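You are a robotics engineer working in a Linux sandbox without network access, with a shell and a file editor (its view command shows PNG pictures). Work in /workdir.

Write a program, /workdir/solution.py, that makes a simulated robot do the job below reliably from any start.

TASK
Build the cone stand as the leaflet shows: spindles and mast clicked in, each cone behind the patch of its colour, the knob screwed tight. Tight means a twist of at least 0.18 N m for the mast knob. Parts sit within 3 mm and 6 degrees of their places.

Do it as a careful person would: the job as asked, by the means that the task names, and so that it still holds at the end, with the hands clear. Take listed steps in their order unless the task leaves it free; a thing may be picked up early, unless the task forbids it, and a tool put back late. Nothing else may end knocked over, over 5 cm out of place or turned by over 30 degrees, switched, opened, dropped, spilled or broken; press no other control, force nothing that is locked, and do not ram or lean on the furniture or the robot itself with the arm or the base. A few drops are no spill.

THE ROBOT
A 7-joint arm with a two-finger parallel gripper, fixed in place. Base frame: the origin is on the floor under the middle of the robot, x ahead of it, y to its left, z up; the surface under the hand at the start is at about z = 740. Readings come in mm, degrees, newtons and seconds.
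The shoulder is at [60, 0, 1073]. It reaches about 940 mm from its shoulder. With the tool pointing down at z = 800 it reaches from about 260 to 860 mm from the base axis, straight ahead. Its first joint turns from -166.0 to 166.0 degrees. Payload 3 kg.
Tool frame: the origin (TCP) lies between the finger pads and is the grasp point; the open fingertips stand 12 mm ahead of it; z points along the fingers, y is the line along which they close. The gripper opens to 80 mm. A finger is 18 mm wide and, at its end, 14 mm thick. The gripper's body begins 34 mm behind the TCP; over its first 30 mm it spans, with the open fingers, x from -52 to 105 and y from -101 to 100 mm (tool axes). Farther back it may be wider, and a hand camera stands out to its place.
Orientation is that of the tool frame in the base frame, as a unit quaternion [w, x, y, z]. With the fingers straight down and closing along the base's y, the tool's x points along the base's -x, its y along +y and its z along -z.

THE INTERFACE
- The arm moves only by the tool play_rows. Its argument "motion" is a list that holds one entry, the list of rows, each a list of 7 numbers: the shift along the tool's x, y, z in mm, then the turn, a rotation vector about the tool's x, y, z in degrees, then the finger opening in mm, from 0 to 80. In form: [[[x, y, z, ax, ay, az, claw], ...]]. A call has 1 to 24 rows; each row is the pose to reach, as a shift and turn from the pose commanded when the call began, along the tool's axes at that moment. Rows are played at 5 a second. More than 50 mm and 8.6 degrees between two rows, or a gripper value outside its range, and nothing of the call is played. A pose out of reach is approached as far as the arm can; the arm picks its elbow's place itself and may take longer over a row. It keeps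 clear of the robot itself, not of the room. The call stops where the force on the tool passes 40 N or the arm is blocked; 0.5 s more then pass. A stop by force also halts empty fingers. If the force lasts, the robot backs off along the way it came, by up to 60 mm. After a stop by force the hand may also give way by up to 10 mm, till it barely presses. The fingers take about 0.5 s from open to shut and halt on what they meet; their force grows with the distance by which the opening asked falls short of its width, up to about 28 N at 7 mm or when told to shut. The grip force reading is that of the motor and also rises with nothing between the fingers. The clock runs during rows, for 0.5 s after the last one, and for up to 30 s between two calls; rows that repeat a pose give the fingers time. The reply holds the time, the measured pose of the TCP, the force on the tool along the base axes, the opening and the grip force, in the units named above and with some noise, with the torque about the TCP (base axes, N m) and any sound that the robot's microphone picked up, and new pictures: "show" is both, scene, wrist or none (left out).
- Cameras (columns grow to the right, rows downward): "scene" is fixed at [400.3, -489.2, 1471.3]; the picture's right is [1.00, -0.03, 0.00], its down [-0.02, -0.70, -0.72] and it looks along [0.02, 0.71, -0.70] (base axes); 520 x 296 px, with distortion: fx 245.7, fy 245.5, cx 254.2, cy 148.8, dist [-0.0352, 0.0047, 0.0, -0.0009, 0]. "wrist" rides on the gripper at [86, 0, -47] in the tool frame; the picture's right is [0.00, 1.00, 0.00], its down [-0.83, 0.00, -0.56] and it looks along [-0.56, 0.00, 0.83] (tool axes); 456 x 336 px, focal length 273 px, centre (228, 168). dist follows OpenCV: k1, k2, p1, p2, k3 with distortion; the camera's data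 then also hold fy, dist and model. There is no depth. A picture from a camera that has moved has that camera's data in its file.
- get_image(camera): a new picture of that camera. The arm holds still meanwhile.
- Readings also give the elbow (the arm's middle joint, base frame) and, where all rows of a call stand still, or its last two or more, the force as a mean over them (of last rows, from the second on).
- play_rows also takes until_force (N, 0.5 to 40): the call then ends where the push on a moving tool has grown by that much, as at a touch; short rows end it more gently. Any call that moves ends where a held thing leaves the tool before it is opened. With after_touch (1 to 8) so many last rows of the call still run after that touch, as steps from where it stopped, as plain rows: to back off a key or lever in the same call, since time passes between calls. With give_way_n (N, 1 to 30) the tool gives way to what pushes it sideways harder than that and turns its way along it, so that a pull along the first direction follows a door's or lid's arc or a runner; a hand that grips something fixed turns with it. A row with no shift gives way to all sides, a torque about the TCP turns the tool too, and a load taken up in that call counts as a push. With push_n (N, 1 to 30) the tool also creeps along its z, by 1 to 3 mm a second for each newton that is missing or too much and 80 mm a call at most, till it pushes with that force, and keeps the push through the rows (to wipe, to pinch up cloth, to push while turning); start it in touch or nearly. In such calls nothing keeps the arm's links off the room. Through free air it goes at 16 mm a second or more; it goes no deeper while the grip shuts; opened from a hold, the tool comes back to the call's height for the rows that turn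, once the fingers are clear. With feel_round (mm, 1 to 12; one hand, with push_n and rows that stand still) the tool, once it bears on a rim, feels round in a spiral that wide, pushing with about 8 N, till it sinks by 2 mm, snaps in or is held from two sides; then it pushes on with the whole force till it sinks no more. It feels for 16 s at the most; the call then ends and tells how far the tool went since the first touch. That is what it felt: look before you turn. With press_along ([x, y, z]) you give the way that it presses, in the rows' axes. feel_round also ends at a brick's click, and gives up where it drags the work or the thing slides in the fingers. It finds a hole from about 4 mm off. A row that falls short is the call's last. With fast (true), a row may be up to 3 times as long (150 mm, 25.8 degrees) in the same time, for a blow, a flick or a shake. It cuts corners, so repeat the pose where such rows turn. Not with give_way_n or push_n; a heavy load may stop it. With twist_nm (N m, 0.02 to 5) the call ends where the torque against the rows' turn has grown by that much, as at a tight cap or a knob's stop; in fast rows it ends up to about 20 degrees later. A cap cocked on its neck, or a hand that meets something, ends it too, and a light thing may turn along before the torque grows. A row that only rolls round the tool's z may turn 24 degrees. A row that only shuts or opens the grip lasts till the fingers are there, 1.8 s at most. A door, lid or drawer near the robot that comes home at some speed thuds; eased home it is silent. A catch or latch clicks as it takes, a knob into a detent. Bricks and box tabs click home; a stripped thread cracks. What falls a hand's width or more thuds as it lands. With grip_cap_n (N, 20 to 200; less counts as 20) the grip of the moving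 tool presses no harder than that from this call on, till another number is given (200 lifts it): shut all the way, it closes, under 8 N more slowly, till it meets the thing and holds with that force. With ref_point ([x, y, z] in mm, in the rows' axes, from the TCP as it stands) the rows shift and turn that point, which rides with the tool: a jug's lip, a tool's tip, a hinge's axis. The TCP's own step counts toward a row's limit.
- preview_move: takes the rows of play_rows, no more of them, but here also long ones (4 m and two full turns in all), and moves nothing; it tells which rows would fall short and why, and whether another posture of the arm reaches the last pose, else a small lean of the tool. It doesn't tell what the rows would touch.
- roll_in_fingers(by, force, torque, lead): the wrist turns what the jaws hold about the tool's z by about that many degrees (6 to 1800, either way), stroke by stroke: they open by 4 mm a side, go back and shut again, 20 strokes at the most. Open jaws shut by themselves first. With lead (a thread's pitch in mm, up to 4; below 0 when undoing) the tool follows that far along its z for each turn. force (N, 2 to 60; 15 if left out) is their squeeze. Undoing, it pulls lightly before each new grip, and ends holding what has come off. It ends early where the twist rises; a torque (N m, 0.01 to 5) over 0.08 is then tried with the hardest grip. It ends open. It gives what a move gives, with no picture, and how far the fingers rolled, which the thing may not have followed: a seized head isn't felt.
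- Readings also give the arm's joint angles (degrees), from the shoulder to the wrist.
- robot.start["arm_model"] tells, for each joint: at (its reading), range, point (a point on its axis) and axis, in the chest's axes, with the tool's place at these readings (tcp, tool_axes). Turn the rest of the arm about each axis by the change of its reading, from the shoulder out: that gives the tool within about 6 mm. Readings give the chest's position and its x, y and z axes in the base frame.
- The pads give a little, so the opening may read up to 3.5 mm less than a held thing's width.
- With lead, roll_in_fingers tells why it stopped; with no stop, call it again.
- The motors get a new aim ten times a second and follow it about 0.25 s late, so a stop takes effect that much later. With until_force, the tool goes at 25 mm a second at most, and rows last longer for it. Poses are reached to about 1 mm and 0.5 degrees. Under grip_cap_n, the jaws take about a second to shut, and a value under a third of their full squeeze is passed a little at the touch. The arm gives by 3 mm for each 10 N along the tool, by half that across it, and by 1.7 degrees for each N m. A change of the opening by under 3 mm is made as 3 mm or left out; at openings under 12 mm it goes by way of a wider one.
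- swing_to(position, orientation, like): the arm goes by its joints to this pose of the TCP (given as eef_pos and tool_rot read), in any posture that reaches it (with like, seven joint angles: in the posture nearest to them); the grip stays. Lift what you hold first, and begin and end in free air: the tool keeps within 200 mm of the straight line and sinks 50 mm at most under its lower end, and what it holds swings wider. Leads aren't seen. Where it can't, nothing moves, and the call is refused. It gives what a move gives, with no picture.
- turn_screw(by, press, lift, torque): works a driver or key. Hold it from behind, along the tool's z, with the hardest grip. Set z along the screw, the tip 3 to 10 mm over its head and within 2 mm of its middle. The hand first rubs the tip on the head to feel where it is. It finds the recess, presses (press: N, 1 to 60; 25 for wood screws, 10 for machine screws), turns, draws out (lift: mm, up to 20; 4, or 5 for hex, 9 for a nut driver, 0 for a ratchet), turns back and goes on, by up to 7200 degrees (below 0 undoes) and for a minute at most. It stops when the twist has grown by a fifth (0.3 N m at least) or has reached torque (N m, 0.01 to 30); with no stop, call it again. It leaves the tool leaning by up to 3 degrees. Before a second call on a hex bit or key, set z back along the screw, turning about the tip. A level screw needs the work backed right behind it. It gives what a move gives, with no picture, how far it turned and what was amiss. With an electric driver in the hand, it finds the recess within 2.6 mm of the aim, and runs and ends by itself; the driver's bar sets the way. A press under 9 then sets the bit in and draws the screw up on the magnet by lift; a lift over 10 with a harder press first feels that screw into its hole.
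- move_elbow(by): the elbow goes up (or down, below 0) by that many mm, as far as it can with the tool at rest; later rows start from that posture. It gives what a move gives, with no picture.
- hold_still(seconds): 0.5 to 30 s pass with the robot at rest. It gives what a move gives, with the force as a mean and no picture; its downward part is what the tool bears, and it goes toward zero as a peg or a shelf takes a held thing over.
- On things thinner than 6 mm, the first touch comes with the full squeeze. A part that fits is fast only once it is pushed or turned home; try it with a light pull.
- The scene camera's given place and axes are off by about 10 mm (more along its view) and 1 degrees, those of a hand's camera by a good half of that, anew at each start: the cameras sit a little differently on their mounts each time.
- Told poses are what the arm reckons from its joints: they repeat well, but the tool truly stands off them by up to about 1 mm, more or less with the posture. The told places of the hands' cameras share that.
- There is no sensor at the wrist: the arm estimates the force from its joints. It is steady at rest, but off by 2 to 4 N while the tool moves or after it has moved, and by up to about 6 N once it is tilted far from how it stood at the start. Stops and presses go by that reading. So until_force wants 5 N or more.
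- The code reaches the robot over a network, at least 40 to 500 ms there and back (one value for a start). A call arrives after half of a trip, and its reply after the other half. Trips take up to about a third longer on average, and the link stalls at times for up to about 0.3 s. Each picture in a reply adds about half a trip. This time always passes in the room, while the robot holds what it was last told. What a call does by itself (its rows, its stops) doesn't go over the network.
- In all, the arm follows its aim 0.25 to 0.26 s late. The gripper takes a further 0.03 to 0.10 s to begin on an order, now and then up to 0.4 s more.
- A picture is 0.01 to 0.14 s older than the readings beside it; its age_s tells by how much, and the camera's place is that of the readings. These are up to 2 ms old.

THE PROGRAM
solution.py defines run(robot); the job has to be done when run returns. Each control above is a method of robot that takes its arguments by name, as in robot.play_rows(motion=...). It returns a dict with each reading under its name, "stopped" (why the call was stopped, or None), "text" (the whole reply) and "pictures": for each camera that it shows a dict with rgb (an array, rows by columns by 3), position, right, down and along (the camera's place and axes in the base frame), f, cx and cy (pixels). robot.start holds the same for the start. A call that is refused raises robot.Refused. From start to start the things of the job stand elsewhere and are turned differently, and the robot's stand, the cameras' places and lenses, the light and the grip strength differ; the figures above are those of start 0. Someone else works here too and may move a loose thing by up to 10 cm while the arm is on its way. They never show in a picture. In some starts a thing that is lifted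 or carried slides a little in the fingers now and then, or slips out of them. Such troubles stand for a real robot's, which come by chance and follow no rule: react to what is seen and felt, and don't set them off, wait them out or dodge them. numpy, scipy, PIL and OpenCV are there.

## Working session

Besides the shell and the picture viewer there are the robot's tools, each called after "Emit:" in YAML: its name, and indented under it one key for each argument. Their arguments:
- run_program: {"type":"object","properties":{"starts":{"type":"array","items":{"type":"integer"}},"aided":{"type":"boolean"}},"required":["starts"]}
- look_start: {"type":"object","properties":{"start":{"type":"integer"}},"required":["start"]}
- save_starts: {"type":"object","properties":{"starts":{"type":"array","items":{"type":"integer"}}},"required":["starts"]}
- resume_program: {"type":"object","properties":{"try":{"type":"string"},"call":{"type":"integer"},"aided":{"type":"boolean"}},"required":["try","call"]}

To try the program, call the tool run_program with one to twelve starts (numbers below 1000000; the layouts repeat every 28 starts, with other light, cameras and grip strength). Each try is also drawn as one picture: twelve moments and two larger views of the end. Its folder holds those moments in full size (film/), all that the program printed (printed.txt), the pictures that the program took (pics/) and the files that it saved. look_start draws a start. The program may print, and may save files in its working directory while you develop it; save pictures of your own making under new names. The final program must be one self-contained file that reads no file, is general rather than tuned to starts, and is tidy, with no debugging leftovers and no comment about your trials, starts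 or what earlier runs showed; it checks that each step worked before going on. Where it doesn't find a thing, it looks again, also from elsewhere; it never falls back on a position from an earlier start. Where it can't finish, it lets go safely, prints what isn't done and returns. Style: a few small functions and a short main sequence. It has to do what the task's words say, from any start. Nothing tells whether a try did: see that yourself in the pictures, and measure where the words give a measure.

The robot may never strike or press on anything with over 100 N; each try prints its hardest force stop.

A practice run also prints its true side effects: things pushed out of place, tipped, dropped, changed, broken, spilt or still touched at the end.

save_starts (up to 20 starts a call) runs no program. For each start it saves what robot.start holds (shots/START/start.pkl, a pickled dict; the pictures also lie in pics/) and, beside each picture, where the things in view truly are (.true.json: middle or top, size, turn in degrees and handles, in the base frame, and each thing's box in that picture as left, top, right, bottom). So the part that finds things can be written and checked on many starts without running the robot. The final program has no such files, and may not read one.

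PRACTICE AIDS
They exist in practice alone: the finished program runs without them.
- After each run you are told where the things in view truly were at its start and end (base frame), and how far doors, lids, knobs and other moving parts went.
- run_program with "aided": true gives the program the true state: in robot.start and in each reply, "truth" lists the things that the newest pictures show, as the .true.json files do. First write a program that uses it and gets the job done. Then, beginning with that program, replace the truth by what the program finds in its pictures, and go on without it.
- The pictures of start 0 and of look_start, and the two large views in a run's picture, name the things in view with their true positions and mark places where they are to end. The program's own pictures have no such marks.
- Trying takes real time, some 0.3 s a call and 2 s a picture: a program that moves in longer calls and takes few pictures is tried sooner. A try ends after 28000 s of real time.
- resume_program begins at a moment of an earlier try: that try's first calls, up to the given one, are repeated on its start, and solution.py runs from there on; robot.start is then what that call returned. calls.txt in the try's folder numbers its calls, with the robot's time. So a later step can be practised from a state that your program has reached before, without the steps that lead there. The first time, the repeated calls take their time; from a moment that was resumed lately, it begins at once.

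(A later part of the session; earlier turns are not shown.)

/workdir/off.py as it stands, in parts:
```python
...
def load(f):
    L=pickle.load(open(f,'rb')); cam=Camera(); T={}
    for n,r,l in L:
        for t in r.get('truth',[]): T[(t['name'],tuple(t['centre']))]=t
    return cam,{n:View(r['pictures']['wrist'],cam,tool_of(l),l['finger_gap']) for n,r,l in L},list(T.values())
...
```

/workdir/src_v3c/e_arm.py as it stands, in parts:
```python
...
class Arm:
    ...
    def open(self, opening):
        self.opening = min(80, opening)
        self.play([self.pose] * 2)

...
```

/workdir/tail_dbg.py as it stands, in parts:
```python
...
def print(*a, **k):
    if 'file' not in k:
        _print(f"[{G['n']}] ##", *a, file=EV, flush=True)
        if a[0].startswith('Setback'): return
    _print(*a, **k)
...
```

```bash
cd /workdir && sed -n 36,72p src/d_scene.py; cat src/e_arm.py src/f_plan.py
```

```text
    def __init__(self):
        self.camera = Camera()
        self.base, self.table = None, TABLE
        self.boards, self.fixed, self.loose = [], [], []
        self.mounted = []  # pairs of a part and its pose on the base
        self.missing = []  # the kind of each part that has yet to be found
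        self.refuted = []  # parts that seemed to be there, but that the fingers did not get
        self.shunned = []  # poses of the tool at which something went wrong

    def things(self, without=None):
        """Everything that stands higher than the boards."""
        for part, seat in self.mounted:
            part.pose = self.base.pose @ seat
        everything = [self.base, *self.fixed, *self.loose, *(part for part, _ in self.mounted)]
        return [thing for thing in everything if thing is not None and thing is not without]

    def ground(self, points, margin=0):
        """The height of the table, the board or the base's plate under points."""
        heights = np.full(points.shape[:-1], self.table)
        for slab in (*self.boards, self.base) if self.base else ():
            s, local = slab.solids[0], abs(to_local(slab.pose, points))
            heights[(local[..., 0] < s.a + margin) & (local[..., 1] < s.b + margin)] = self.table + s.high
        return heights

    def find_base(self, views, centre, radius, mount=(0,) * 6):
        """Finds the plate by its outline, and by its patches which way round it stands."""
        plate, error = replace(BASE, solids=(PLATE,), marks=(), repeat=180), self.camera.error
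        patches = [(patch.x, patch.y, patch.high) for patch in PATCHES]
        for _, pose in Tally(views, 'white', centre, radius).guesses(PLATE, [frame(self.table * UP)], 3):
            base = Thing(plate, pose)
            fit(base, views, self.things(self.base), BASE_DOUBT, (20, 14, 10, 7, 5), mount=mount)
            ways = base.pose, base.pose @ spin(180)
            base = Thing(BASE, min(ways, key=lambda way: colours_at(views, to_world(way, patches)).min(1).mean()))
            if fit(base, views, self.things(self.base), BASE_DOUBT, (5, 3, 2, 2), mount=mount) > .4:
                self.base = base
                return True
            self.camera.error = error


# ---------------------------------------------------------------- moving

REACH = 712


def wrist_of(pose):
    """About where the arm's wrist is for a pose of the tool: behind it, and off its axis towards the shoulder."""
    axis, behind = pose[:3, 2], pose[:3, 3] - 207 * pose[:3, 2]
    aside = SHOULDER - behind - (SHOULDER - behind) @ axis * axis
    return behind + 88 * aside / length(aside)


def stretch(pose):
    return length(wrist_of(pose) - SHOULDER)


def polar(pose):
    """A pose of the tool as the arm has it: radius, bearing, height, roll, lean sideways and lean inwards."""
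    azimuth = bearing(pose[:3, 3])
    local = spin(-azimuth) @ frame(SHOULDER * (-1, -1, 0)) @ pose
    axis = np.cross(-UP, local[:3, 2])
    lean = axis / (length(axis) + 1e-9) * (180 - tilt_of(local))
    roll = (heading((frame(turn=-lean) @ local)[:3, 1]) + 45) % 360 - 135
    return np.array([local[0, 3], azimuth, local[2, 3], roll, lean[0], lean[1]])


def from_polar(radius, azimuth, height, roll=0, sideways=0, inwards=0):
    return (frame(SHOULDER * (1, 1, 0), (0, 0, azimuth)) @ frame((radius, 0, height), (sideways, inwards, 0))
            @ hand_pose((0, 0, 0), roll))


def within_reach(pose):
    """The pose, drawn in towards the robot as far as the arm needs."""
    values = polar(pose)
    while stretch(pose) > REACH + 2 and values[0] > 300:
        values[0] -= 2
        pose = from_polar(*values)
    return pose


def row(start, end):
    """The shift and the turn from one pose to another, along the first one's axes."""
    step = np.linalg.inv(start) @ end
    return np.r_[step[:3, 3], Rotation.from_matrix(step[:3, :3]).as_rotvec(degrees=True)]


def apart(one, other):
    """How far two poses differ, with a degree counted as 2 mm."""
    return length(row(one, other) * (1, 1, 1, 2, 2, 2))


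def way(start, end, stride=44):
    """Poses that lead round the robot from start to end, each a row's step from the last."""
    first, last = polar(start), polar(end)
    rough = [from_polar(*values) for values in np.linspace(first, last, 7)]
    steps = np.array([row(a, b) for a, b in zip(rough, rough[1:])])
    count = 1 + int(6 * max(length(steps[:, :3]).max(), 6 * length(steps[:, 3:]).max()) / stride)
    return [from_polar(*values) for values in np.linspace(first, last, count + 1)[1:]]


class Arm:
    """The arm with its hand and its camera, and what the hand holds."""

    def __init__(self, robot, camera):
        self.robot, self.camera = robot, camera
        self.opening, self.clicked = 80, False
        self.held, self.in_hand, self.origin = None, None, None  # the part, its pose in the tool's frame and where it lay
        self.take(robot.start)

    def take(self, reply):
        """Takes in the readings of a reply, and notices if the held part has gone."""
        self.reply, self.gap, self.stopped = reply, reply['finger_gap'], reply['stopped']
        self.pose = frame(reply['eef_pos'])
        self.pose[:3, :3] = Rotation.from_quat(np.roll(reply['tool_rot'], -1)).as_matrix()
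        self.clicked |= 'snap' in str(reply.get('heard'))
        if self.held:
            part = self.held
            part.pose = self.pose @ self.in_hand
            if self.gap < part.kind.width / 2 or 'left the tool' in str(self.stopped):
                self.held = None
                raise Lost(part)

    def play(self, poses, **options):
        rows = [[*map(float, row(self.pose, pose)), float(self.opening)] for pose in poses]
        try:
            reply = self.robot.play_rows(motion=[rows], **options)
        except self.robot.Refused as refusal:
            raise Trouble(f'a move was refused ({refusal})')
        self.take(reply)

    def go(self, target):
        """Moves through free air, gently if it carries something."""
        for attempt in range(7):
            if apart(self.pose, target) < (5 if attempt else 1):
                return
            poses = way(self.pose, target, 26 if self.held else 44)[:23]
            self.play(poses + poses[-1:])
            if self.stopped:
                raise Trouble('the arm has met something')
        raise Trouble('the arm does not get there')

    def settle(self, target, tip=(0, 0, 0)):
        """Takes out the last error at a point that rides with the tool."""
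        for _ in range(3):
            if length(to_world(self.pose, tip) - to_world(target, tip)) > .35:
                self.play([target] * 2)

    def feel(self, target, force=7):
        """Moves slowly to a pose; tells whether the hand met something on the way."""
        stride = max(1.5, length(row(self.pose, target)[:3]) / 20)
        self.play(way(self.pose, target, stride)[:23] + [target], until_force=force)
        return bool(self.stopped)

    def push(self, force, **options):
        """Pushes straight down, then eases off."""
        self.play([self.pose] * 10, push_n=force, press_along=[float(-v) for v in self.pose[2, :3]], **options)
        self.play([raised(self.pose, .3 * max(0, self.reply['wrist_force'][2] - 2))] * 2)

    def rise(self, height):
        self.go(within_reach(raised(self.pose, height)))

    def mind_elbow(self):
        """Brings the elbow back up if it has swung aside, and the shoulder back round if it has turned over."""
        if abs(self.reply['joint angles'][2]) > 30:
            self.take(self.robot.move_elbow(by=150))
        if abs(self.reply['joint angles'][2]) > 90 and not self.held:
            self.rise(max(0, 1200 - self.pose[2, 3]))
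            like = [float(bearing(self.pose[:3, 3])), 15, 0, 100, 0, 65, self.reply['joint angles'][6]]
            self.take(self.robot.swing_to(position=self.reply['eef_pos'], orientation=self.reply['tool_rot'], like=like))

    def open(self, opening):
        self.opening = min(80, opening)
        self.play([self.pose] * 2)

    def look(self):
        """Takes a picture, and measures the held part in it."""
        self.play([self.pose] * 2, show='wrist')
        view = View(self.reply['pictures']['wrist'], self.camera, self.pose, self.gap)
        if self.held:
            self.measure_held(view)
            view.blinds.append(np.concatenate([self.held.points() + 1.5 * side * self.pose[:3, 1] for side in (-1, 1)]))
        return view

    def measure_held(self, view):
        """Fits the held part anew if the view clearly shows that it has slid or swung between the fingers."""
        part, down = self.held, -self.pose[2, :3] * (1, 0, 1)
        best = .15 + fit(Thing(part.kind, part.pose), [view], [], (.7, .4, .7, .3, .5, .3), (4, 3, 2), axes=self.pose)
        if best > .85 or len(outline(part, view, [])[0]) < 30:
            return
        slips = [(slide, 0) for slide in (0, 4, 8, 12, 16)]
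        slips += [(0, swing) for swing in (-8, 8, -16, 16, *range(-90, -20, 10), *range(30, 100, 10))]
        start = self.in_hand
        for slide, swing in slips:
            seen = Thing(part.kind, self.pose @ frame(slide * down, (0, swing, 0)) @ start)
            quality = fit(seen, [view], [], (1.5, .4, 1.5, .7, 3, 1), (8, 5, 3, 2), axes=self.pose) - abs(swing) / 400
            if quality > max(best, .58):
                best, part.pose, self.in_hand = quality, seen.pose, np.linalg.inv(self.pose) @ seen.pose


# ---------------------------------------------------------------- planning

RISE = 45   # how far the hand keeps back from a part, and lifts it to draw it out of its stand
PLAY = 12   # how much wider than a part the fingers open
HOVER = 20  # how far above its entry a part is looked at
TIP = 1.5   # how far the fingertips stay above the ground
THIN = 6    # with a shorter strip of a part between the pads, the fingertips go right down to the ground

# start, end: the part's poses; hold: the tool in the part's frame; drop: how far above the end the part is let go;
# twist: how far the fingers turn the part about the vertical as they close
Grasp = namedtuple('Grasp', 'cost part start hold end drop twist', defaults=(np.inf, None, None, None, None, 0, 0))


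def cheapest(grasps):
    return min(grasps, key=lambda grasp: grasp.cost, default=Grasp())


class Room:
    """The space that the things leave free."""

    def __init__(self, scene, without=None):
        self.scene = scene
        cloud = np.concatenate([np.zeros((0, 3)), *(thing.points() for thing in scene.things(without))])
        self.cloud = cloud[cloud[:, 2] > scene.ground(cloud, 1) + 1]

    def beside(self, pose, solids):
        """How far solids at a pose stay from the things."""
        points = to_world(pose, skin(solids))
        near = ((self.cloud > points.min(0) - 30) & (self.cloud < points.max(0) + 30)).all(1)
        return distance(solids, to_local(pose, self.cloud[near])).min(initial=30)

    def below(self, pose, solids):
        """How far solids at a pose stay above the ground."""
        points = to_world(pose, skin(solids))
        points = points[points[:, 2] < points[:, 2].min() + PLATE.high]
        return (points[:, 2] - self.scene.ground(points, 3)).min()

    def clearance(self, pose, solids):
        return min(self.beside(pose, solids), self.below(pose, solids))

    def hand_clearance(self, pose, gap):
        """How far the hand and the wrist stay from everything, but for the fingertips from the ground."""
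        body = min(self.clearance(pose, PALM), self.clearance(frame(wrist_of(pose)), WRIST))
        return min(body - 2, self.beside(pose, fingers(gap)))

    def crowding(self, pose, gap):
        """What it costs to have the hand there; infinite if it would touch something."""
        clearance = self.hand_clearance(pose, gap)
        bad_luck = sum(apart(pose, other) < 70 for other in self.scene.shunned)
        return 3 * ramp(clearance, 12, 0) + 2 * bad_luck if clearance > 1.5 else np.inf


def strain(pose, rise):
    """What it costs the arm to take a pose and to rise from it; infinite if it cannot."""
    reach = max(stretch(pose), stretch(raised(pose, rise)))
    if reach > REACH:
        return np.inf
    radius, _, _, roll, sideways, inwards = polar(pose)
    if not -100 < roll < 190 or -inwards > min(47, radius / 13) or tilt_of(pose) < 80:
        return np.inf
    lean = (np.hypot(sideways, inwards) + abs(sideways) / 2 + max(inwards, 0) / 2) / 16
    return 3 * ramp(reach, 680, REACH) + ((roll - 45) / 135) ** 2 + lean


def variants(kind, pose):
    """A pose in those of its equal ways that leave its y, along which the fingers close, about level."""
    first = 0 if kind.repeat else heading(pose[2, :3])
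    turned = [pose @ spin(first + turn) for turn in range(0, 360, kind.repeat or 15)]
    return [pose for pose in turned if abs(pose[2, 1]) < (.25 if kind.repeat else .1)]


def squared(start, hold, twist):
    """How a part lies once fingers that close on it askew have turned it square."""
    spot = to_world(start, hold[:3, 3])
    return frame(spot, twist * UP) @ frame(-spot) @ start


def opening_for(part, pose, twist):
    """How wide the fingers open to come down round a part."""
    if not twist:
        return part.kind.width + PLAY
    local = to_local(pose, part.points())
    return 2 * abs(local[abs(local[:, 0]) < 13, 1]).max(initial=part.kind.width / 2) + PLAY


def bite(room, kind, start, hold, opening, deeper=0):
    """The tool's pose for a hold with the fingertips kept off the ground, and the strip of the part between the pads."""
    pose, body = start @ hold, kind.solids[0]
    pose = raised(pose, max(0, TIP - room.below(pose, fingers(kind.width - 1, (opening - kind.width) / 2))))
    x = 0 if body.round else np.clip(hold[0, 3], 2 - body.a, body.a - 2)
    line = to_world(start, np.arange(body.low, body.high, .25)[:, None] * UP + (x, 0, 0))
    return pose, np.sum(distance(PAD, to_local(pose, line + UP * deeper)) < 0) / 4


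def picking(room, part, start, hold, twist=0):
    """The grasp that takes a part with a hold, and its cost."""
    kind, square = part.kind, squared(start, hold, twist)
    opening = opening_for(part, square @ hold, twist)
    pose, strip = bite(room, kind, square, hold, opening)
    if strip < THIN:
        _, strip = bite(room, kind, square, hold, opening, TIP)
    if strip < 3.5 or opening > 80 or distance(PALM, to_local(pose, part.points())).min() < 2:
        return Grasp()
    crowding = max(room.crowding(pose @ frame(-back * UP), opening) for back in (0, RISE / 2, RISE))
    lever = length((pose[:3, 3] - to_world(square, UP * kind.solids[0].high / 2))[:2])
    cost = strain(pose, RISE) + crowding + 4 * ramp(strip, 10, 3) + 20 * abs(start[2, 1]) + lever / 20 + abs(twist) / 10
    return Grasp(cost, part, start, np.linalg.inv(square) @ pose, twist=twist)


def placing(room, taking, ends, mounting, limit=np.inf):
    """The cheapest way to go on from the taking of a part to one of the ends."""
    best, kind = Grasp(limit), taking.part.kind
    entry, slack, price = (kind.entry, kind.slack, 1 / 12) if mounting else (0, 42, 1 / 3)
    for end in sorted(ends, key=lambda end: strain(raised(end @ taking.hold, slack), 0)):
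        for drop in range(0, slack + 1, 3):
            pose = raised(end @ taking.hold, drop)
            cost = taking.cost + strain(pose, max(0, entry + HOVER - drop)) + drop * price
            if cost < best.cost and room.below(pose, fingers(kind.width, PLAY / 2)) > -.5:
                cost += room.crowding(pose, kind.width + PLAY)
                best = cheapest([best, taking._replace(cost=cost, end=end, drop=drop)])
            elif cost == np.inf and drop == 0 and strain(raised(pose, slack), 0) == np.inf:
                break
    return best if best.cost < limit else Grasp()


def grip_spots(kind, mounting):
    """Where a part may be held; a long one anywhere along it if it is only to be put elsewhere."""
    if mounting or not kind.leans:
        return [(0, 0, kind.grip)]
    if kind is BAR:
        return [(x, 0, kind.grip) for x in (-100, -50, 0, 50, 100)]
    return [(0, 0, z) for z in np.linspace(12, kind.grip, 5)]


def plan(scene, part, end, mounting=True, limit=np.inf):
    """The cheapest way to take a part and bring it to a pose; its cost is infinite if there is none under the limit."""
    room, kind, best = Room(scene, part), part.kind, Grasp(limit)
    starts, ends = variants(kind, part.pose), variants(kind, end)
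    if kind is SPINDLE and tilt_of(part.pose) > 20:
        starts += variants(kind, end_for_end(kind, part.pose))
    tilts = (0,) if mounting and kind is KNOB else range(-180, 180, 5)
    holds = [hand_pose(spot, 0, tilt) for tilt in tilts for spot in grip_spots(kind, mounting)]
    leans = [[180 - max((tilt_of(pose @ hold) for pose in poses[:4]), default=0) for poses in (starts, ends)] for hold in holds]
    for (first, second), hold in sorted(zip(leans, holds), key=lambda entry: sum(entry[0])):
        if first > 65 or second > 100 or (first + second) / 16 > best.cost:
            continue
        taking = Grasp(best.cost - second / 16)
        for effort, start in sorted(((strain(start @ hold, RISE), start) for start in starts), key=lambda entry: entry[0]):
            if effort < taking.cost:
                taking = cheapest([taking, picking(room, part, start, hold)])
        if taking.part:
            best = cheapest([best, placing(room, taking, ends, mounting, best.cost)])
    return best if best.cost < limit else Grasp()


def spare_places(scene, part, tilt):
    """Free places on the boards where a part could lie at a tilt, the handier ones first."""
    room, kind, options = Room(scene, part), part.kind, []
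    rest = resting(kind, tilt, scene.table + BOARD_HEIGHT)
    lies = heading(part.pose[:3, 2 if tilt_of(part.pose) > 45 else 0])
    for board in scene.boards:
        for spot in to_world(board.pose, [(x, y, 0) for x in range(-150, 151, 30) for y in range(-150, 151, 30)]):
            for turn in range(-180, 180, 30) if tilt or kind.repeat else (0,):
                pose = frame(spot * (1, 1, 0), (0, 0, lies + turn)) @ rest
                effort = abs(radius_of(spot) - 600) + .4 * length(spot - part.middle) + .3 * abs(turn)
                if (scene.ground(to_world(pose, skin(kind.solids)[::9]), -8) > scene.table).mean() > .85:
                    options.append((effort - 8 * min(room.beside(frame(spot), (peg(0, 60, 40),)), 30), pose))
    options.sort(key=lambda option: option[0])
    return (pose for _, pose in options if room.beside(pose, kind.solids) >= 20)


def plan_detour(scene, part, seat):
    """A way to put a part down where the hand can then take it to its seat, or at least nearer to upright."""
    best, home = Grasp(), part.pose
    for tilt in part.kind.lays:
        last_resort = 50 + tilt / 3 if tilt < tilt_of(home) - 20 else np.inf
        for _, pose in zip(range(30), spare_places(scene, part, tilt) if tilt < tilt_of(home) + 30 else ()):
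            there = plan(scene, part, pose, mounting=False, limit=best.cost)
            if there.cost < best.cost:
                part.pose = pose
                onward = min(plan(scene, part, seat, limit=best.cost - there.cost).cost, last_resort)
                part.pose = home
                best = cheapest([best, there._replace(cost=there.cost + onward + length((pose - home)[:3, 3]) / 80)])
    return best


def any_taking(room, part, limit=np.inf):
    """The cheapest way to get hold of a part at all, if need be with the fingers askew to it."""
    best, kind = Grasp(limit), part.kind
    twists = (0, -20, 20, -40, 40, -55, 55) + (() if kind.leans else (-70, 70, 90))
    for twist, start, tilt in product(twists, variants(kind, part.pose), range(-180, 180, 10)):
        for hold in (hand_pose(spot, 0, tilt) for spot in grip_spots(kind, False)):
            pose = squared(start, hold, twist) @ hold
            if tilt_of(pose) > 115 and abs(twist) / 10 + strain(pose, RISE) < best.cost:
                best = cheapest([best, picking(room, part, start, hold, twist)])
    return best if best.cost < limit else Grasp()


def plan_rescue(scene, part, _):
    """A way to get a part out of a tight spot to a free place."""
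    room, kind = Room(scene, part), part.kind
    taking = any_taking(room, part)
    places = (pose for tilt in kind.lays for pose in islice(spare_places(scene, part, tilt), 20))
    ends = (end for pose in places for end in variants(kind, pose))
    return placing(room, taking, ends, False) if taking.part else Grasp()


def landings(room, part, direction):
    """Poses of the shut fingers just behind a part, from which they can push it one way, with their costs."""
    points, across = part.points(), np.cross(UP, direction)
    for share, yaw, tilt in product((0, -.2, .2, -.35, .35), range(0, 360, 30), range(-45, 46, 15)):
        over = hand_pose(points.mean(0) + share * np.ptp(points @ across) * across, heading(direction) + yaw, tilt)
        over = raised(over, TIP - room.below(over, fingers(0)))
        behind = (frame(-back * direction) @ over for back in range(12, 400, 3))
        pose = next(pose for pose in behind if distance(fingers(0) + PALM, to_local(pose, points)).min() > 3)
        pose = raised(pose, max(0, TIP - room.below(pose, fingers(0))))
        if distance(fingers(0), to_local(frame(12 * direction) @ pose, points)).min() < -1.5:
            yield 5 * abs(share) + pushing(room, pose) + room.crowding(raised(pose, RISE / 2), 0), pose


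def pushing(room, pose):
    """What it costs to have the shut fingers at a pose near the ground."""
    return strain(pose, RISE) + room.crowding(pose, 0) if room.below(pose, fingers(0)) > TIP / 2 else np.inf


def plan_push(scene, part):
    """The first and last pose of the shut fingers that push a part to where it can be taken; None if there are none."""
    room, points, least, best = Room(scene, part), part.points(), np.inf, None
    lying = tilt_of(part.pose) > 30 and part.kind is not BAR
    tight = min(2, room.beside(part.pose, part.solids)) - 2
    for angle in heading(part.pose[:3, 2 if lying else 0]) + np.arange(0, 360, 90 if part.kind.leans else 45):
        direction = spin(angle)[:3, 0]
        starts = sorted(landings(room, part, direction), key=lambda entry: entry[0])
        for shift in np.arange(15, 151, 15)[:, None] * direction:
            slide, rise = frame(shift + 4 * direction), (scene.ground(points + shift) - points[:, 2]).max()
            starts = [(cost, pose) for cost, pose in starts if cost < least and pushing(room, slide @ pose) < np.inf]
            moved = Thing(part.kind, frame(shift + rise * UP) @ part.pose)
            if not starts or rise > 4 or room.beside(moved.pose, moved.solids) < tight:
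                break
            cost, start = starts[0][0] + length(shift) / 50, starts[0][1]
            cost += any_taking(room, moved, least - cost).cost
            if cost < least:
                least, best = cost, (start, slide @ start)
    return best
```

```bash
cd /workdir && cat src/g_look.py src/h_skills.py src/i_main.py
```

```text
# ---------------------------------------------------------------- looking round

def travel(arm, scene, target):
    """Goes across to a pose and down; what it carries, it lifts only where and as far as things are in the way."""
    room, gap = Room(scene), max(arm.opening, arm.gap)

    def clear(pose):
        return (min(room.hand_clearance(pose, gap), room.below(pose, fingers(gap))) > 12
                and (not arm.held or room.clearance(pose @ arm.in_hand, arm.held.solids) > HOVER - 3))

    def level(pose, height):
        return within_reach(raised(pose, height - pose[2, 3]))

    arm.mind_elbow()
    stations, height = [arm.pose, *way(arm.pose, target, 12)], arm.pose[2, 3]
    for here, ahead in zip(stations, stations[1:]):
        needed = height if arm.held else max(height, target[2, 3])
        while needed < 1180 and not (clear(level(here, needed)) and clear(level(ahead, needed))):
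            needed += 20
        if needed > height:
            arm.go(level(here, height))
            arm.go(level(here, needed))
            height = needed
    arm.go(level(target, height))
    arm.go(target)


def look_from(arm, scene, poses):
    """Pictures from the poses, each raised as far as the things under it need."""
    views, room = [], Room(scene)
    for pose in poses:
        while room.hand_clearance(within_reach(pose), 80) < 20:
            pose = raised(pose, 15)
        travel(arm, scene, within_reach(pose))
        views.append(arm.look())
    return views


def sweep(arm, scene, shift=0):
    """Pictures of the whole table round the base, from an outer and an inner arc."""
    azimuths = bearing(scene.base.middle) + shift + np.arange(-50, 51, 20)
    return look_from(arm, scene, [*(from_polar(745, azimuth, 1050, 180, 0, -27) for azimuth in azimuths),
                                  *(from_polar(475, azimuth, 1065, 0, 0, 12) for azimuth in azimuths[::-1])])


def look_round(arm, scene, place, height, rolls=(-60, 20, 100, 180)):
    """Pictures of a place from all sides."""
    radius = np.clip(radius_of(place), 380, 740)
    return look_from(arm, scene, [from_polar(radius, bearing(place), height, roll) for roll in rolls])


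def seek_base(arm, scene):
    """Swings the camera over the table, from where the hand is, till the base shows."""
    start, views = bearing(arm.pose[:3, 3]), []
    for turn in (0, 25, 50, -25, -50, 75, 100, -75, 12, 37, -12, -37):
        azimuth = np.clip(start - np.copysign(1, start) * turn, -140, 140)
        views += look_from(arm, scene, [from_polar(665, azimuth, 1090, 180, 0, -27)])
        if scene.find_base(views[-2:], arm.pose[:3, 3], 400, MOUNT_DOUBT):
            return
    raise Trouble('the base is not in sight')


def survey(arm, scene):
    """Finds the base, sets the camera right by it and finds all else; returns the cone for each slot."""
    seek_base(arm, scene)
    views = sweep(arm, scene) + look_round(arm, scene, scene.base.middle, 1025)
    if not scene.find_base(views, scene.base.middle, 220, MOUNT_DOUBT):
        raise Trouble('the base cannot be measured')
    close = look_round(arm, scene, scene.base.middle, 925, (180, 100, 20, -60))
    fit(scene.base, views + close, [], BASE_DOUBT, (3, 2, 2), mount=MOUNT_DOUBT)
    scene.table = scene.base.pose[2, 3]
    cones = scene.learn_colours(views + close)
    scene.find_boards(views, 650)
    scene.missing = [*cones.values(), MAST, *[HOLDER] * 4, *[SPINDLE] * 4, *[DISH] * 4, BAR, KNOB]
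    scene.find_missing(views, scene.base.middle, 650)
    scene.find_leaflet(views, 750)
    return cones


def take_stock(arm, scene, place):
    """Looks again at the things round a place, and farther afield for what is missing."""
    views = look_round(arm, scene, place, 1010)
    for thing in [thing for thing in scene.loose if length((thing.middle - place)[:2]) < 200]:
        if scene.in_sight(thing, views) and not scene.confirm(thing, views, .55):
            scene.forget(thing)
    if scene.in_sight(scene.base, views) and not scene.confirm(scene.base, views):
        follow_base(arm, scene)
    search(arm, scene, views, place, NEARBY)
    for shift in (10, -5):
        if scene.missing:
            views += sweep(arm, scene, shift)
            search(arm, scene, views, scene.base.middle, 650)


def search(arm, scene, views, centre, radius):
    """Finds missing parts in the views; one that seems to have fallen gets a closer look from all sides."""
    for _ in range(3):
        fallen = [part for part in scene.find_missing(views, centre, radius)
                  if tilt_of(part.pose) > 5 or part.kind.stand and not part.in_stand]
        for part in fallen:
            views += look_round(arm, scene, part.middle, part.points()[:, 2].max() + 160)
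            if scene.examine(part, views[-4:]) < .55 or not scene.may_lie(part, 4):
                scene.forget(part)
                scene.refuted += [part] * 2
        if all(part in scene.loose for part in fallen):
            return


def follow_base(arm, scene):
    """Finds the base again, as it may have been moved."""
    views = look_round(arm, scene, scene.base.middle, 1080 if arm.held else 1010)
    if not scene.confirm(scene.base, views) and not scene.find_base(views, scene.base.middle, 300):
        raise Trouble('the base is not in sight')


# ---------------------------------------------------------------- handling

def pick(arm, scene, grasp):
    """Takes a part, after a last look at it, and lifts it."""
    part, kind = grasp.part, grasp.part.kind
    pose = squared(grasp.start, grasp.hold, grasp.twist) @ grasp.hold
    part.pose, arm.opening = grasp.start, opening_for(part, pose, grasp.twist)
    travel(arm, scene, pose @ frame(-RISE * UP))
    views = [arm.look()]
    if (kind is DISH or kind is MAST and tilt_of(part.pose) > 20) and scene.lies_reversed(part, views):
        raise Trouble(f'the {kind.name} lies the other way round')
    if not scene.confirm(part, views):
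        raise Lost(part)
    if length((part.pose - grasp.start)[:3, 3]) > 4:
        raise Trouble(f'the {kind.name} has shifted')
    square = squared(part.pose, grasp.hold, grasp.twist)
    pose, strip = bite(Room(scene, part), kind, square, grasp.hold, arm.opening)
    arm.go(pose @ frame(-RISE * UP))
    if not arm.feel(pose):
        arm.settle(pose)
        if strip < THIN:
            arm.play([raised(pose, -TIP - .5)] * 3)
    elif apart(arm.pose, pose) > 4:
        raise Lost(part)
    arm.open(0)
    if arm.gap < kind.width / 2 if grasp.twist else abs(arm.gap - kind.width) > min(5, kind.width / 3):
        scene.refuted.append(part)
        raise Lost(part)
    scene.take_up(part)
    arm.held, arm.origin, arm.in_hand = part, part.pose, np.linalg.inv(grasp.hold)
    arm.in_hand[:3, 3] += row(arm.pose, square @ grasp.hold)[:3] * (1, 0, 1)
    if arm.feel(raised(arm.pose, RISE), 20):
        raise Trouble(f'the {kind.name} does not come free')
    if tilt_of(arm.origin) > 20:
        arm.look()


def carrying_to(arm, pose, height=0):
    """The pose of the tool that has the held part so high above a pose."""
    return raised(pose, height) @ np.linalg.inv(arm.in_hand)


def let_go(arm):
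    arm.held = None
    arm.open(max(arm.gap, arm.opening) + PLAY)
    arm.rise(RISE)


def set_down(arm, scene, pose, drop=0):
    """Puts the held part on a free place."""
    part = arm.held
    travel(arm, scene, carrying_to(arm, pose, RISE))
    arm.look()
    if apart(arm.pose, carrying_to(arm, pose, RISE)) < 25:
        arm.go(carrying_to(arm, pose, RISE))
    arm.feel(raised(arm.pose, (drop or -2) - RISE), 6)
    scene.loose.append(part)
    let_go(arm)


def push_aside(arm, scene, start, end):
    """Pushes a part along the ground with the shut fingers."""
    arm.open(0)
    travel(arm, scene, raised(start, RISE))
    if not arm.feel(start):
        arm.feel(end, 12)
    arm.rise(RISE)


def draw_base_in(arm, scene):
    """Slides the base a little nearer, by its square boss, if its farthest hole is hard to reach."""
    far = max(to_world(scene.base.pose, [(x, 0, 0) for x in SLOTS]), key=radius_of)
    inwards, points = -spin(bearing(far))[:3, 0], scene.base.points()
    shifts = [shift for shift in (15, 24, 33, 42) if shift < radius_of(far) - 835
              and all(thing.distance(points + shift * inwards).min() > 8 for thing in scene.boards + scene.things(scene.base))]
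    if not shifts:
        return
    holds = [scene.base.pose @ hand_pose(UP * BASE.grip, yaw, tilt) for yaw in (0, 180) for tilt in range(-30, 31, 10)]
    pose, arm.opening = min(holds, key=lambda pose: strain(pose, RISE)), BASE.width + PLAY
    travel(arm, scene, raised(pose, RISE))
    if scene.confirm(scene.base, [arm.look()]) and not arm.feel(pose):
        arm.open(0)
        arm.feel(frame(shifts[-1] * inwards) @ arm.pose, 15)
        scene.base.pose = frame(arm.pose[:3, 3] * (1, 1, 0) - pose[:3, 3] * (1, 1, 0)) @ scene.base.pose
    let_go(arm)
    follow_base(arm, scene)


# ---------------------------------------------------------------- mounting

BESIDE = ((0, 1), (0, -1), (1, 0), (-1, 0), (1, 1), (1, -1), (-1, -1), (-1, 1), (0, 2), (0, -2), (2, 0), (-2, 0))


def hover(arm, scene, grasp, on_base):
    """Brings the held part over its place, with part and base freshly measured; returns the grasp as it then is."""
    kind = arm.held.kind
    for _ in range(5):
        seat = scene.base.pose @ on_base
        end = min(variants(kind, seat), key=lambda end: apart(end, grasp.end))
        if apart(carrying_to(arm, end), grasp.end @ grasp.hold) > 8:
            grasp = placing(Room(scene), grasp._replace(hold=np.linalg.inv(arm.in_hand)), variants(kind, seat), True)
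            if grasp.cost == np.inf:
                raise Trouble(f'the {kind.name} cannot be brought to its place as it is held')
            end = grasp.end
        travel(arm, scene, carrying_to(arm, end, kind.entry + HOVER))
        view = arm.look()
        if scene.in_sight(scene.base, [view]) and not scene.confirm(scene.base, [view]):
            follow_base(arm, scene)
            continue
        end = scene.base.pose @ on_base @ np.linalg.inv(seat) @ end
        if apart(arm.pose, carrying_to(arm, end, kind.entry + HOVER)) < 8:
            return grasp._replace(end=end)
    raise Trouble(f'the {kind.name} does not stay put in the hand')


def lower(arm, seat, drop):
    """Lowers the held part straight towards its seat, till it is there or bears on something."""
    above = carrying_to(arm, seat, arm.held.kind.entry + 5)
    if not arm.feel(above):
        arm.settle(above, arm.in_hand[:3, 3])
        arm.feel(carrying_to(arm, seat, drop or -1))


def insert(arm, seat, drop):
    """Tells whether the held part went in. If it bears, it feels round; a rod would swing, and is tried beside."""
    part, kind = arm.held, arm.held.kind

    def inside():
        return arm.clicked or (part.pose - seat)[2, 3] < (kind.entry - 4 if kind.stand else max(kind.slack + 4, kind.entry / 2))

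    arm.go(carrying_to(arm, seat, kind.entry + HOVER))
    lower(arm, seat, drop)
    if kind.stand and not inside():
        arm.push(16)
    elif not inside():
        arm.push(8, feel_round=3)
    for offset in BESIDE:
        if kind.stand and not inside():
            arm.play([raised(arm.pose, 6)] * 2)
            lower(arm, frame(1.4 * spin(heading(arm.pose[:3, 1]))[:3, :2] @ offset) @ seat, drop)
    return inside()


def screw_tight(arm):
    """Turns the knob till the twist reaches the torque; tells whether it did."""
    arm.held = None
    for _ in range(5):
        arm.take(arm.robot.roll_in_fingers(by=1080, force=15, torque=TIGHT, lead=1))
        if arm.stopped:
            break
    return 'torque' in str(arm.stopped)


def fit_in(arm, scene, grasp, on_base):
    """Puts the held part in its place, makes it fast and lets go; tells whether it is fast."""
    kind, arm.clicked = arm.held.kind, False
    for attempt in range(3):
        if attempt == 2:
            follow_base(arm, scene)
        grasp = hover(arm, scene, grasp, on_base)
        if insert(arm, grasp.end, grasp.drop):
            break
        if arm.feel(raised(arm.pose, HOVER), 10):
            break
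    else:
        raise Trouble(f'the {kind.name} does not go in')
    for force in (16, 25):
        if kind.stand and not arm.clicked and (arm.held.pose - grasp.end)[2, 3] > -4:
            arm.push(force)
    return screw_tight(arm) if kind is KNOB else arm.clicked or not kind.stand


def press_top(arm, scene, part):
    """Presses a standing part down with the shut fingers; tells whether it clicked."""
    top = to_world(part.pose, UP * part.kind.solids[-1].high)
    poses = [hand_pose(top, bearing(top) + yaw, tilt) @ frame(-12.5 * UP)
             for yaw, tilt in [(yaw, 0) for yaw in range(-60, 181, 30)] + [(0, tilt) for tilt in range(5, 46, 5)]]
    room = Room(scene, part)
    pose = min(poses, key=lambda pose: strain(pose, HOVER) + room.crowding(pose, 0))
    arm.open(0)
    travel(arm, scene, raised(pose, HOVER))
    if arm.feel(raised(pose, -7)):
        for force in (20, 30, 30):
            if not arm.clicked:
                arm.push(force)
        if not arm.clicked:
            arm.feel(raised(arm.pose, -12), 30)
    arm.rise(RISE)
    return arm.clicked


def is_seated(arm, scene, part):
    """Whether a look, or else a look from all sides, shows a mounted part at its place."""
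    return scene.shows_seated(part, [arm.look()]) or scene.shows_seated(part, look_round(arm, scene, part.middle, 1010))


def mount(arm, scene, grasp):
    """Takes a part, puts it in its place on the base, makes it fast and checks it."""
    part, on_base = grasp.part, np.linalg.inv(scene.base.pose) @ grasp.end
    pick(arm, scene, grasp)
    try:
        fast = fit_in(arm, scene, grasp, on_base)
    except Lost:
        if length((part.pose - scene.base.pose @ on_base)[:2, 3]) > 15:
            raise
        fast = part.kind is not KNOB and (arm.clicked or not part.kind.stand)
    let_go(arm)
    scene.mounted.append((part, on_base))
    if not is_seated(arm, scene, part):
        raise Lost(part)
    if not fast and not (screw_again(arm, scene, part) if part.kind is KNOB else press_top(arm, scene, part)):
        raise Lost(part)


def screw_again(arm, scene, knob):
    """Takes hold of the knob on its stud and tightens it; tells whether it got tight."""
    poses = [pose @ hand_pose(UP * KNOB.grip, 0) for pose in variants(KNOB, knob.pose)]
    pose, arm.opening = min(poses, key=lambda pose: strain(pose, RISE)), KNOB.width + PLAY
    travel(arm, scene, raised(pose, RISE))
    tight = not arm.feel(raised(pose, 2)) and screw_tight(arm)
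    let_go(arm)
    return tight and is_seated(arm, scene, knob)


# ---------------------------------------------------------------- the job

RETRIES = 12  # how many setbacks and detours a step may take


def leaflet_steps(scene, cones):
    """The leaflet's steps, each a list of parts and their places along the base, the farthest first."""
    slots = sorted(SLOTS, key=lambda x: -radius_of(to_world(scene.base.pose, (x, 0, 0))))
    rows = [[(kind, x) for x in slots] for kind in (SPINDLE, DISH, HOLDER)]
    return [*rows, [(cones[x], x) for x in slots], [(MAST, 0)], [(BAR, 0)], [(KNOB, 0)]]


def choose(scene, planner, step):
    """The first entry of a step that the planner finds a grasp for, and the cheapest such grasp."""
    for kind, x in step:
        seat = scene.base.pose @ frame((x, 0, kind.seat))
        grasp = cheapest(planner(scene, part, seat) for part in scene.loose if part.kind is kind)
        if grasp.cost < np.inf:
            return (kind, x), grasp
    return None, None


def advance(arm, scene, step):
    """Mounts one part of a step, or else puts or pushes one to where it can be taken better."""
    entry, grasp = choose(scene, plan, step)
    if grasp:
        mount(arm, scene, grasp)
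        step.remove(entry)
        return
    grasp = choose(scene, plan_detour, step)[1] or choose(scene, plan_rescue, step)[1]
    if grasp:
        pick(arm, scene, grasp)
        set_down(arm, scene, grasp.end, grasp.drop)
        take_stock(arm, scene, grasp.part.middle)
        return
    stuck = [part for part in scene.loose if any(part.kind is kind for kind, _ in step) and not part.in_stand]
    for part in stuck:
        push = plan_push(scene, part)
        if push:
            push_aside(arm, scene, *push)
            scene.forget(part)
            take_stock(arm, scene, arm.pose[:3, 3])
            return
    for part in stuck:
        scene.refuted.append(part)
        scene.forget(part)
    raise Trouble(f'no {step[0][0].name} can be brought to its place')


def free_hand(arm, scene):
    """Puts a held part back where it lay, and draws the hand up."""
    if arm.held:
        set_down(arm, scene, arm.origin)
    else:
        let_go(arm)


def work_off(arm, scene, step):
    """Mounts the parts of a step; after a setback it frees the hand and takes stock."""
    place = None
    for _ in range(len(step) + RETRIES):
        try:
            if place is not None:
                free_hand(arm, scene)
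                take_stock(arm, scene, place)
                place = None
            advance(arm, scene, step)
        except Lost as lost:
            print(f'Setback: {lost}.')
            place = lost.part.middle
            scene.forget(lost.part)
        except Trouble as trouble:
            print(f'Setback: {trouble}.')
            place = (arm.origin if arm.held else arm.pose)[:3, 3]
            scene.shunned.append(arm.pose)
        if not step:
            return
    raise Trouble('too many setbacks')


def inspect(arm, scene):
    """Draws the hand clear, and looks at the finished stand from all sides."""
    views = look_round(arm, scene, scene.base.middle, 1060)
    scene.confirm(scene.base, views)
    for part, _ in scene.mounted:
        if part.kind not in (SPINDLE, DISH, HOLDER) and not scene.shows_seated(part, views):
            raise Trouble(f'a {part.kind.name} does not show at its place')


def run(robot):
    scene = Scene()
    arm = Arm(robot, scene.camera)
    steps = [[(replace(BASE, name='everything'), 0)]]
    try:
        steps = leaflet_steps(scene, survey(arm, scene))
        if scene.missing:
            take_stock(arm, scene, scene.base.middle)
        draw_base_in(arm, scene)
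        for step in steps:
            work_off(arm, scene, step)
        inspect(arm, scene)
        print('The cone stand is built.')
    except (Trouble, robot.Refused) as trouble:
        print(f'Stopped: {trouble}. Not done:', ', '.join(kind.name for step in steps for kind, _ in step) or 'the last check')
        with suppress(Trouble, robot.Refused):
            free_hand(arm, scene)
```

```bash
cd /workdir && cat tail_dbg.py | head -120; ls runs | tail -30; tail -5 runs/020_start8/printed.txt | cut -c1-600; python3 -c "
import pickle
s=pickle.load(open('shots/0/start.pkl','rb'))
print(s['arm_model'])"
```

```text
# ================= development logging =================
import pickle, time, sys, traceback, random
np.set_printoptions(precision=1, suppress=True, linewidth=200)
LOG, EV, G = [], open('ev.txt', 'w'), {'n': 0, 'truth': [], 'tag': 'survey', 'drops': {}}
NM = {'base': 'cone stand base', 'dish': 'cone dish', 'holder': 'cone holder', 'cone': 'overlock cone', 'spindle': 'spindle', 'mast': 'square mast', 'guide bar': 'thread guide bar', 'knob': 'mast knob'}
def ev(*a): print(f"[{G['n']}]", *a, file=EV, flush=True)
def vs(t):
    T = [x for x in G['truth'] if x['name'] == NM.get(t.kind.name)]
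    if not T: return ''
    x = min(T, key=lambda x: length(x['centre'] - t.middle))
    return f"true{x['centre'] - t.middle} T{x['tilt']}" if length(x['centre'] - t.middle) < 120 else ''
def pk(t): return (t.kind.name, t.kind.colour, [tuple(s) for s in t.kind.solids], t.pose, t.in_stand)
_take = Arm.take
def take(self, r):
    G['n'] += 1; G['arm'] = self
    if 'truth' in r and r.get('pictures'): G['truth'] = r['truth']
    if r.get('stopped') or r.get('heard'): ev('   ', str(r.get('stopped')).replace('the force on the tool changed by as much as was asked', 'touch')[:60], r.get('heard') or '', r['eef_pos'], 'F', r['wrist_force'], 'gap', r['finger_gap'])
    _take(self, r)
Arm.take = take
_look = Arm.look
def look(self):
    before = self.in_hand; held0 = pk(self.held) if self.held else None; G['q'] = []
    v = _look(self); r = self.reply; sc = G.get('scene')
    LOG.append(dict(n=G['n'], tag=G['tag'], pic=r['pictures']['wrist'], truth=r.get('truth'), tool=self.pose, gap=self.gap, error=self.camera.error, white=self.camera.white, joints=r['joint angles'], in_hand0=before,
                    things=[pk(t) for t in sc.things()] if sc else [], held=pk(self.held) if self.held else None, boards=[pk(t) for t in sc.boards] if sc else []))
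    if self.held:
        d = self.in_hand @ np.linalg.inv(before)
        ev('  hand', f"#{len(LOG)-1} q{G['q'][0]:.2f}/{max(G['q']):.2f} n{len(G['q'])}", row(frame(), d), 'gap', self.gap, vs(self.held))
    return v
Arm.look = look
_fit = fit
def fit(thing, views, *a, **k):
    m, R = thing.middle, thing.pose; q = _fit(thing, views, *a, **k); who = sys._getframe(1).f_code.co_name
    if who == 'measure_held': G['q'].append(q)
    if who in ('shows_seated', 'survey', 'find_base') or who == 'confirm' and (len(views) == 1 or q < .6 or thing.kind is BASE):
        ev(' ', who, thing.kind.name, f'#{len(LOG)-1} q{q:.2f}', thing.middle - m, Rotation.from_matrix(thing.pose[:3, :3] @ R[:3, :3].T).as_rotvec(degrees=True), vs(thing))
    return q
_find = Scene.find
def find(self, kind, views, *a):
    n = len(self.loose); _find(self, kind, views, *a)
    if G['tag'] != 'survey' or kind in self.missing:
        ev('  find', kind.name, f'#{len(LOG)-1}', [f'{t.middle} T{tilt_of(t.pose):.0f} {vs(t)}' for t in self.loose[n:]], 'MISSING' * (kind in self.missing),
           [(x['centre'], x['tilt']) for x in G['truth'] if x['name'] == NM[kind.name]] if kind in self.missing else '')
Scene.find = find
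_examine = Scene.examine
def examine(self, thing, views):
    q = _examine(self, thing, views)
    if sys._getframe(1).f_code.co_name == 'search': ev('  close', thing.kind.name, f'#{len(LOG)-1} q{q:.2f}', thing.middle, f'T{tilt_of(thing.pose):.0f}')
    return q
Scene.examine = examine
_lower = lower
def lower(arm, seat, drop):
    _lower(arm, seat, drop)
    if sys._getframe(1).f_locals.get('offset'): ev('  peck', sys._getframe(1).f_locals['offset'], (arm.held.pose - seat)[2, 3].round(1))
_pick = pick
def pick(arm, scene, g):
    s, p = squared(g.start, g.hold, g.twist) @ g.hold, raised(g.end @ g.hold, g.drop); a, b = polar(s), polar(p); G['tag'] = g.part.kind.name
    ev(f"{g.part.kind.name.upper()} t={arm.reply['t']} at{g.part.middle} T{tilt_of(g.start):.0f}>{tilt_of(g.end):.0f} c{g.cost:.1f} lean{180-tilt_of(s):.0f}/{180-tilt_of(p):.0f} r{a[0]:.0f}/{a[3]:.0f}>{b[0]:.0f}/{b[3]:.0f} s{stretch(s):.0f}/{stretch(p):.0f} d{g.drop:.0f} tw{g.twist} q3={arm.reply['joint angles'][2]}")
    _pick(arm, scene, g); ev('  gap', arm.gap)
_push = Arm.push
def push(self, force, **k):
    z = self.pose[:3, 3].copy(); _push(self, force, **k); ev('  push', force, k, self.pose[:3, 3] - z, 'F after', self.reply['wrist_force'], 'clicked', self.clicked)
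Arm.push = push
_insert = insert
def insert(arm, seat, drop):
    ok = _insert(arm, seat, drop); ev('  in', ok, (arm.held.pose - seat)[:3, 3], arm.reply['wrist_force']); return ok
_push_aside = push_aside
def push_aside(arm, scene, a, b):
    ev('PUSH ASIDE ##', a[:3, 3], b[:3, 3], polar(a)); _push_aside(arm, scene, a, b)
_elbow = Arm.mind_elbow
def mind_elbow(self):
    q = self.reply['joint angles']; _elbow(self)
    if q != self.reply['joint angles']: ev('  elbow', q, self.reply['joint angles'])
Arm.mind_elbow = mind_elbow
_init = Scene.__init__
def init(self): _init(self); G['scene'] = self
Scene.__init__ = init
_print = print
def print(*a, **k):
    if 'file' not in k:
        _print(f"[{G['n']}] ##", *a, file=EV, flush=True)
        if a[0].startswith('Setback'): return
    _print(*a, **k)
_run = run
def run(robot):
    G['rng'] = random.Random(str(robot.start['pictures']['wrist']['rgb'].sum()))
    try: _run(robot)
    finally: pickle.dump(LOG, open('log.pkl', 'wb')); ev('end', G['arm'].reply['t'], round(time.process_time()))
018_start13
018_start15
018_start3
018_start4
018_start5
018_start6
019_start14
019_start17
019_start18
019_start19
019_start21
019_start22
019_start23
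019_start24
019_start25
019_start26
019_start4
019_start7
020_start0
020_start1
020_start12
020_start13
020_start15
020_start16
020_start2
020_start27
020_start5
020_start6
020_start8
020_start9
Stopped: it found no way there; nothing moved. Not done: spindle, spindle, spindle, spindle, dish, dish, dish, dish, holder, holder, holder, holder, cone, cone, cone, cone, mast, guide bar, knob
{'at': [35.78, -19.03, 1.88, 139.31, 0.71, 59.7, 37.17], 'range': [[-164.0, 164.0], [-99.0, 99.0], [-164.0, 164.0], [6.0, 174.0], [-164.0, 164.0], [-33.0, 179.0], [-209.0, 119.0]], 'point': [[60.0, 0.0, 0.0], [60.0, 0.0, 0.0], [-23.6, -60.2, 298.7], [38.1, -12.5, 325.6], [334.7, 213.9, 203.2], [334.7, 213.9, 203.2], [404.8, 267.2, 96.2]], 'axis': [[0.0, 0.0, 1.0], [-0.5847, 0.8113, 0.0], [-0.2645, -0.1906, 0.9453], [-0.6095, 0.7927, -0.0107], [0.6878, 0.522, -0.5044], [-0.6045, 0.7966, 0.0], [0.0002, 0.0002, -1.0]], 'slides': [False, False, False, False, False, False, False], 'tcp': [404.9, 267.2, -3.8], 'tool_axes': [[-1.0, -0.0005, -0.0002], [-0.0005, 1.0, 0.0001], [0.0002, 0.0002, -1.0]]}
```

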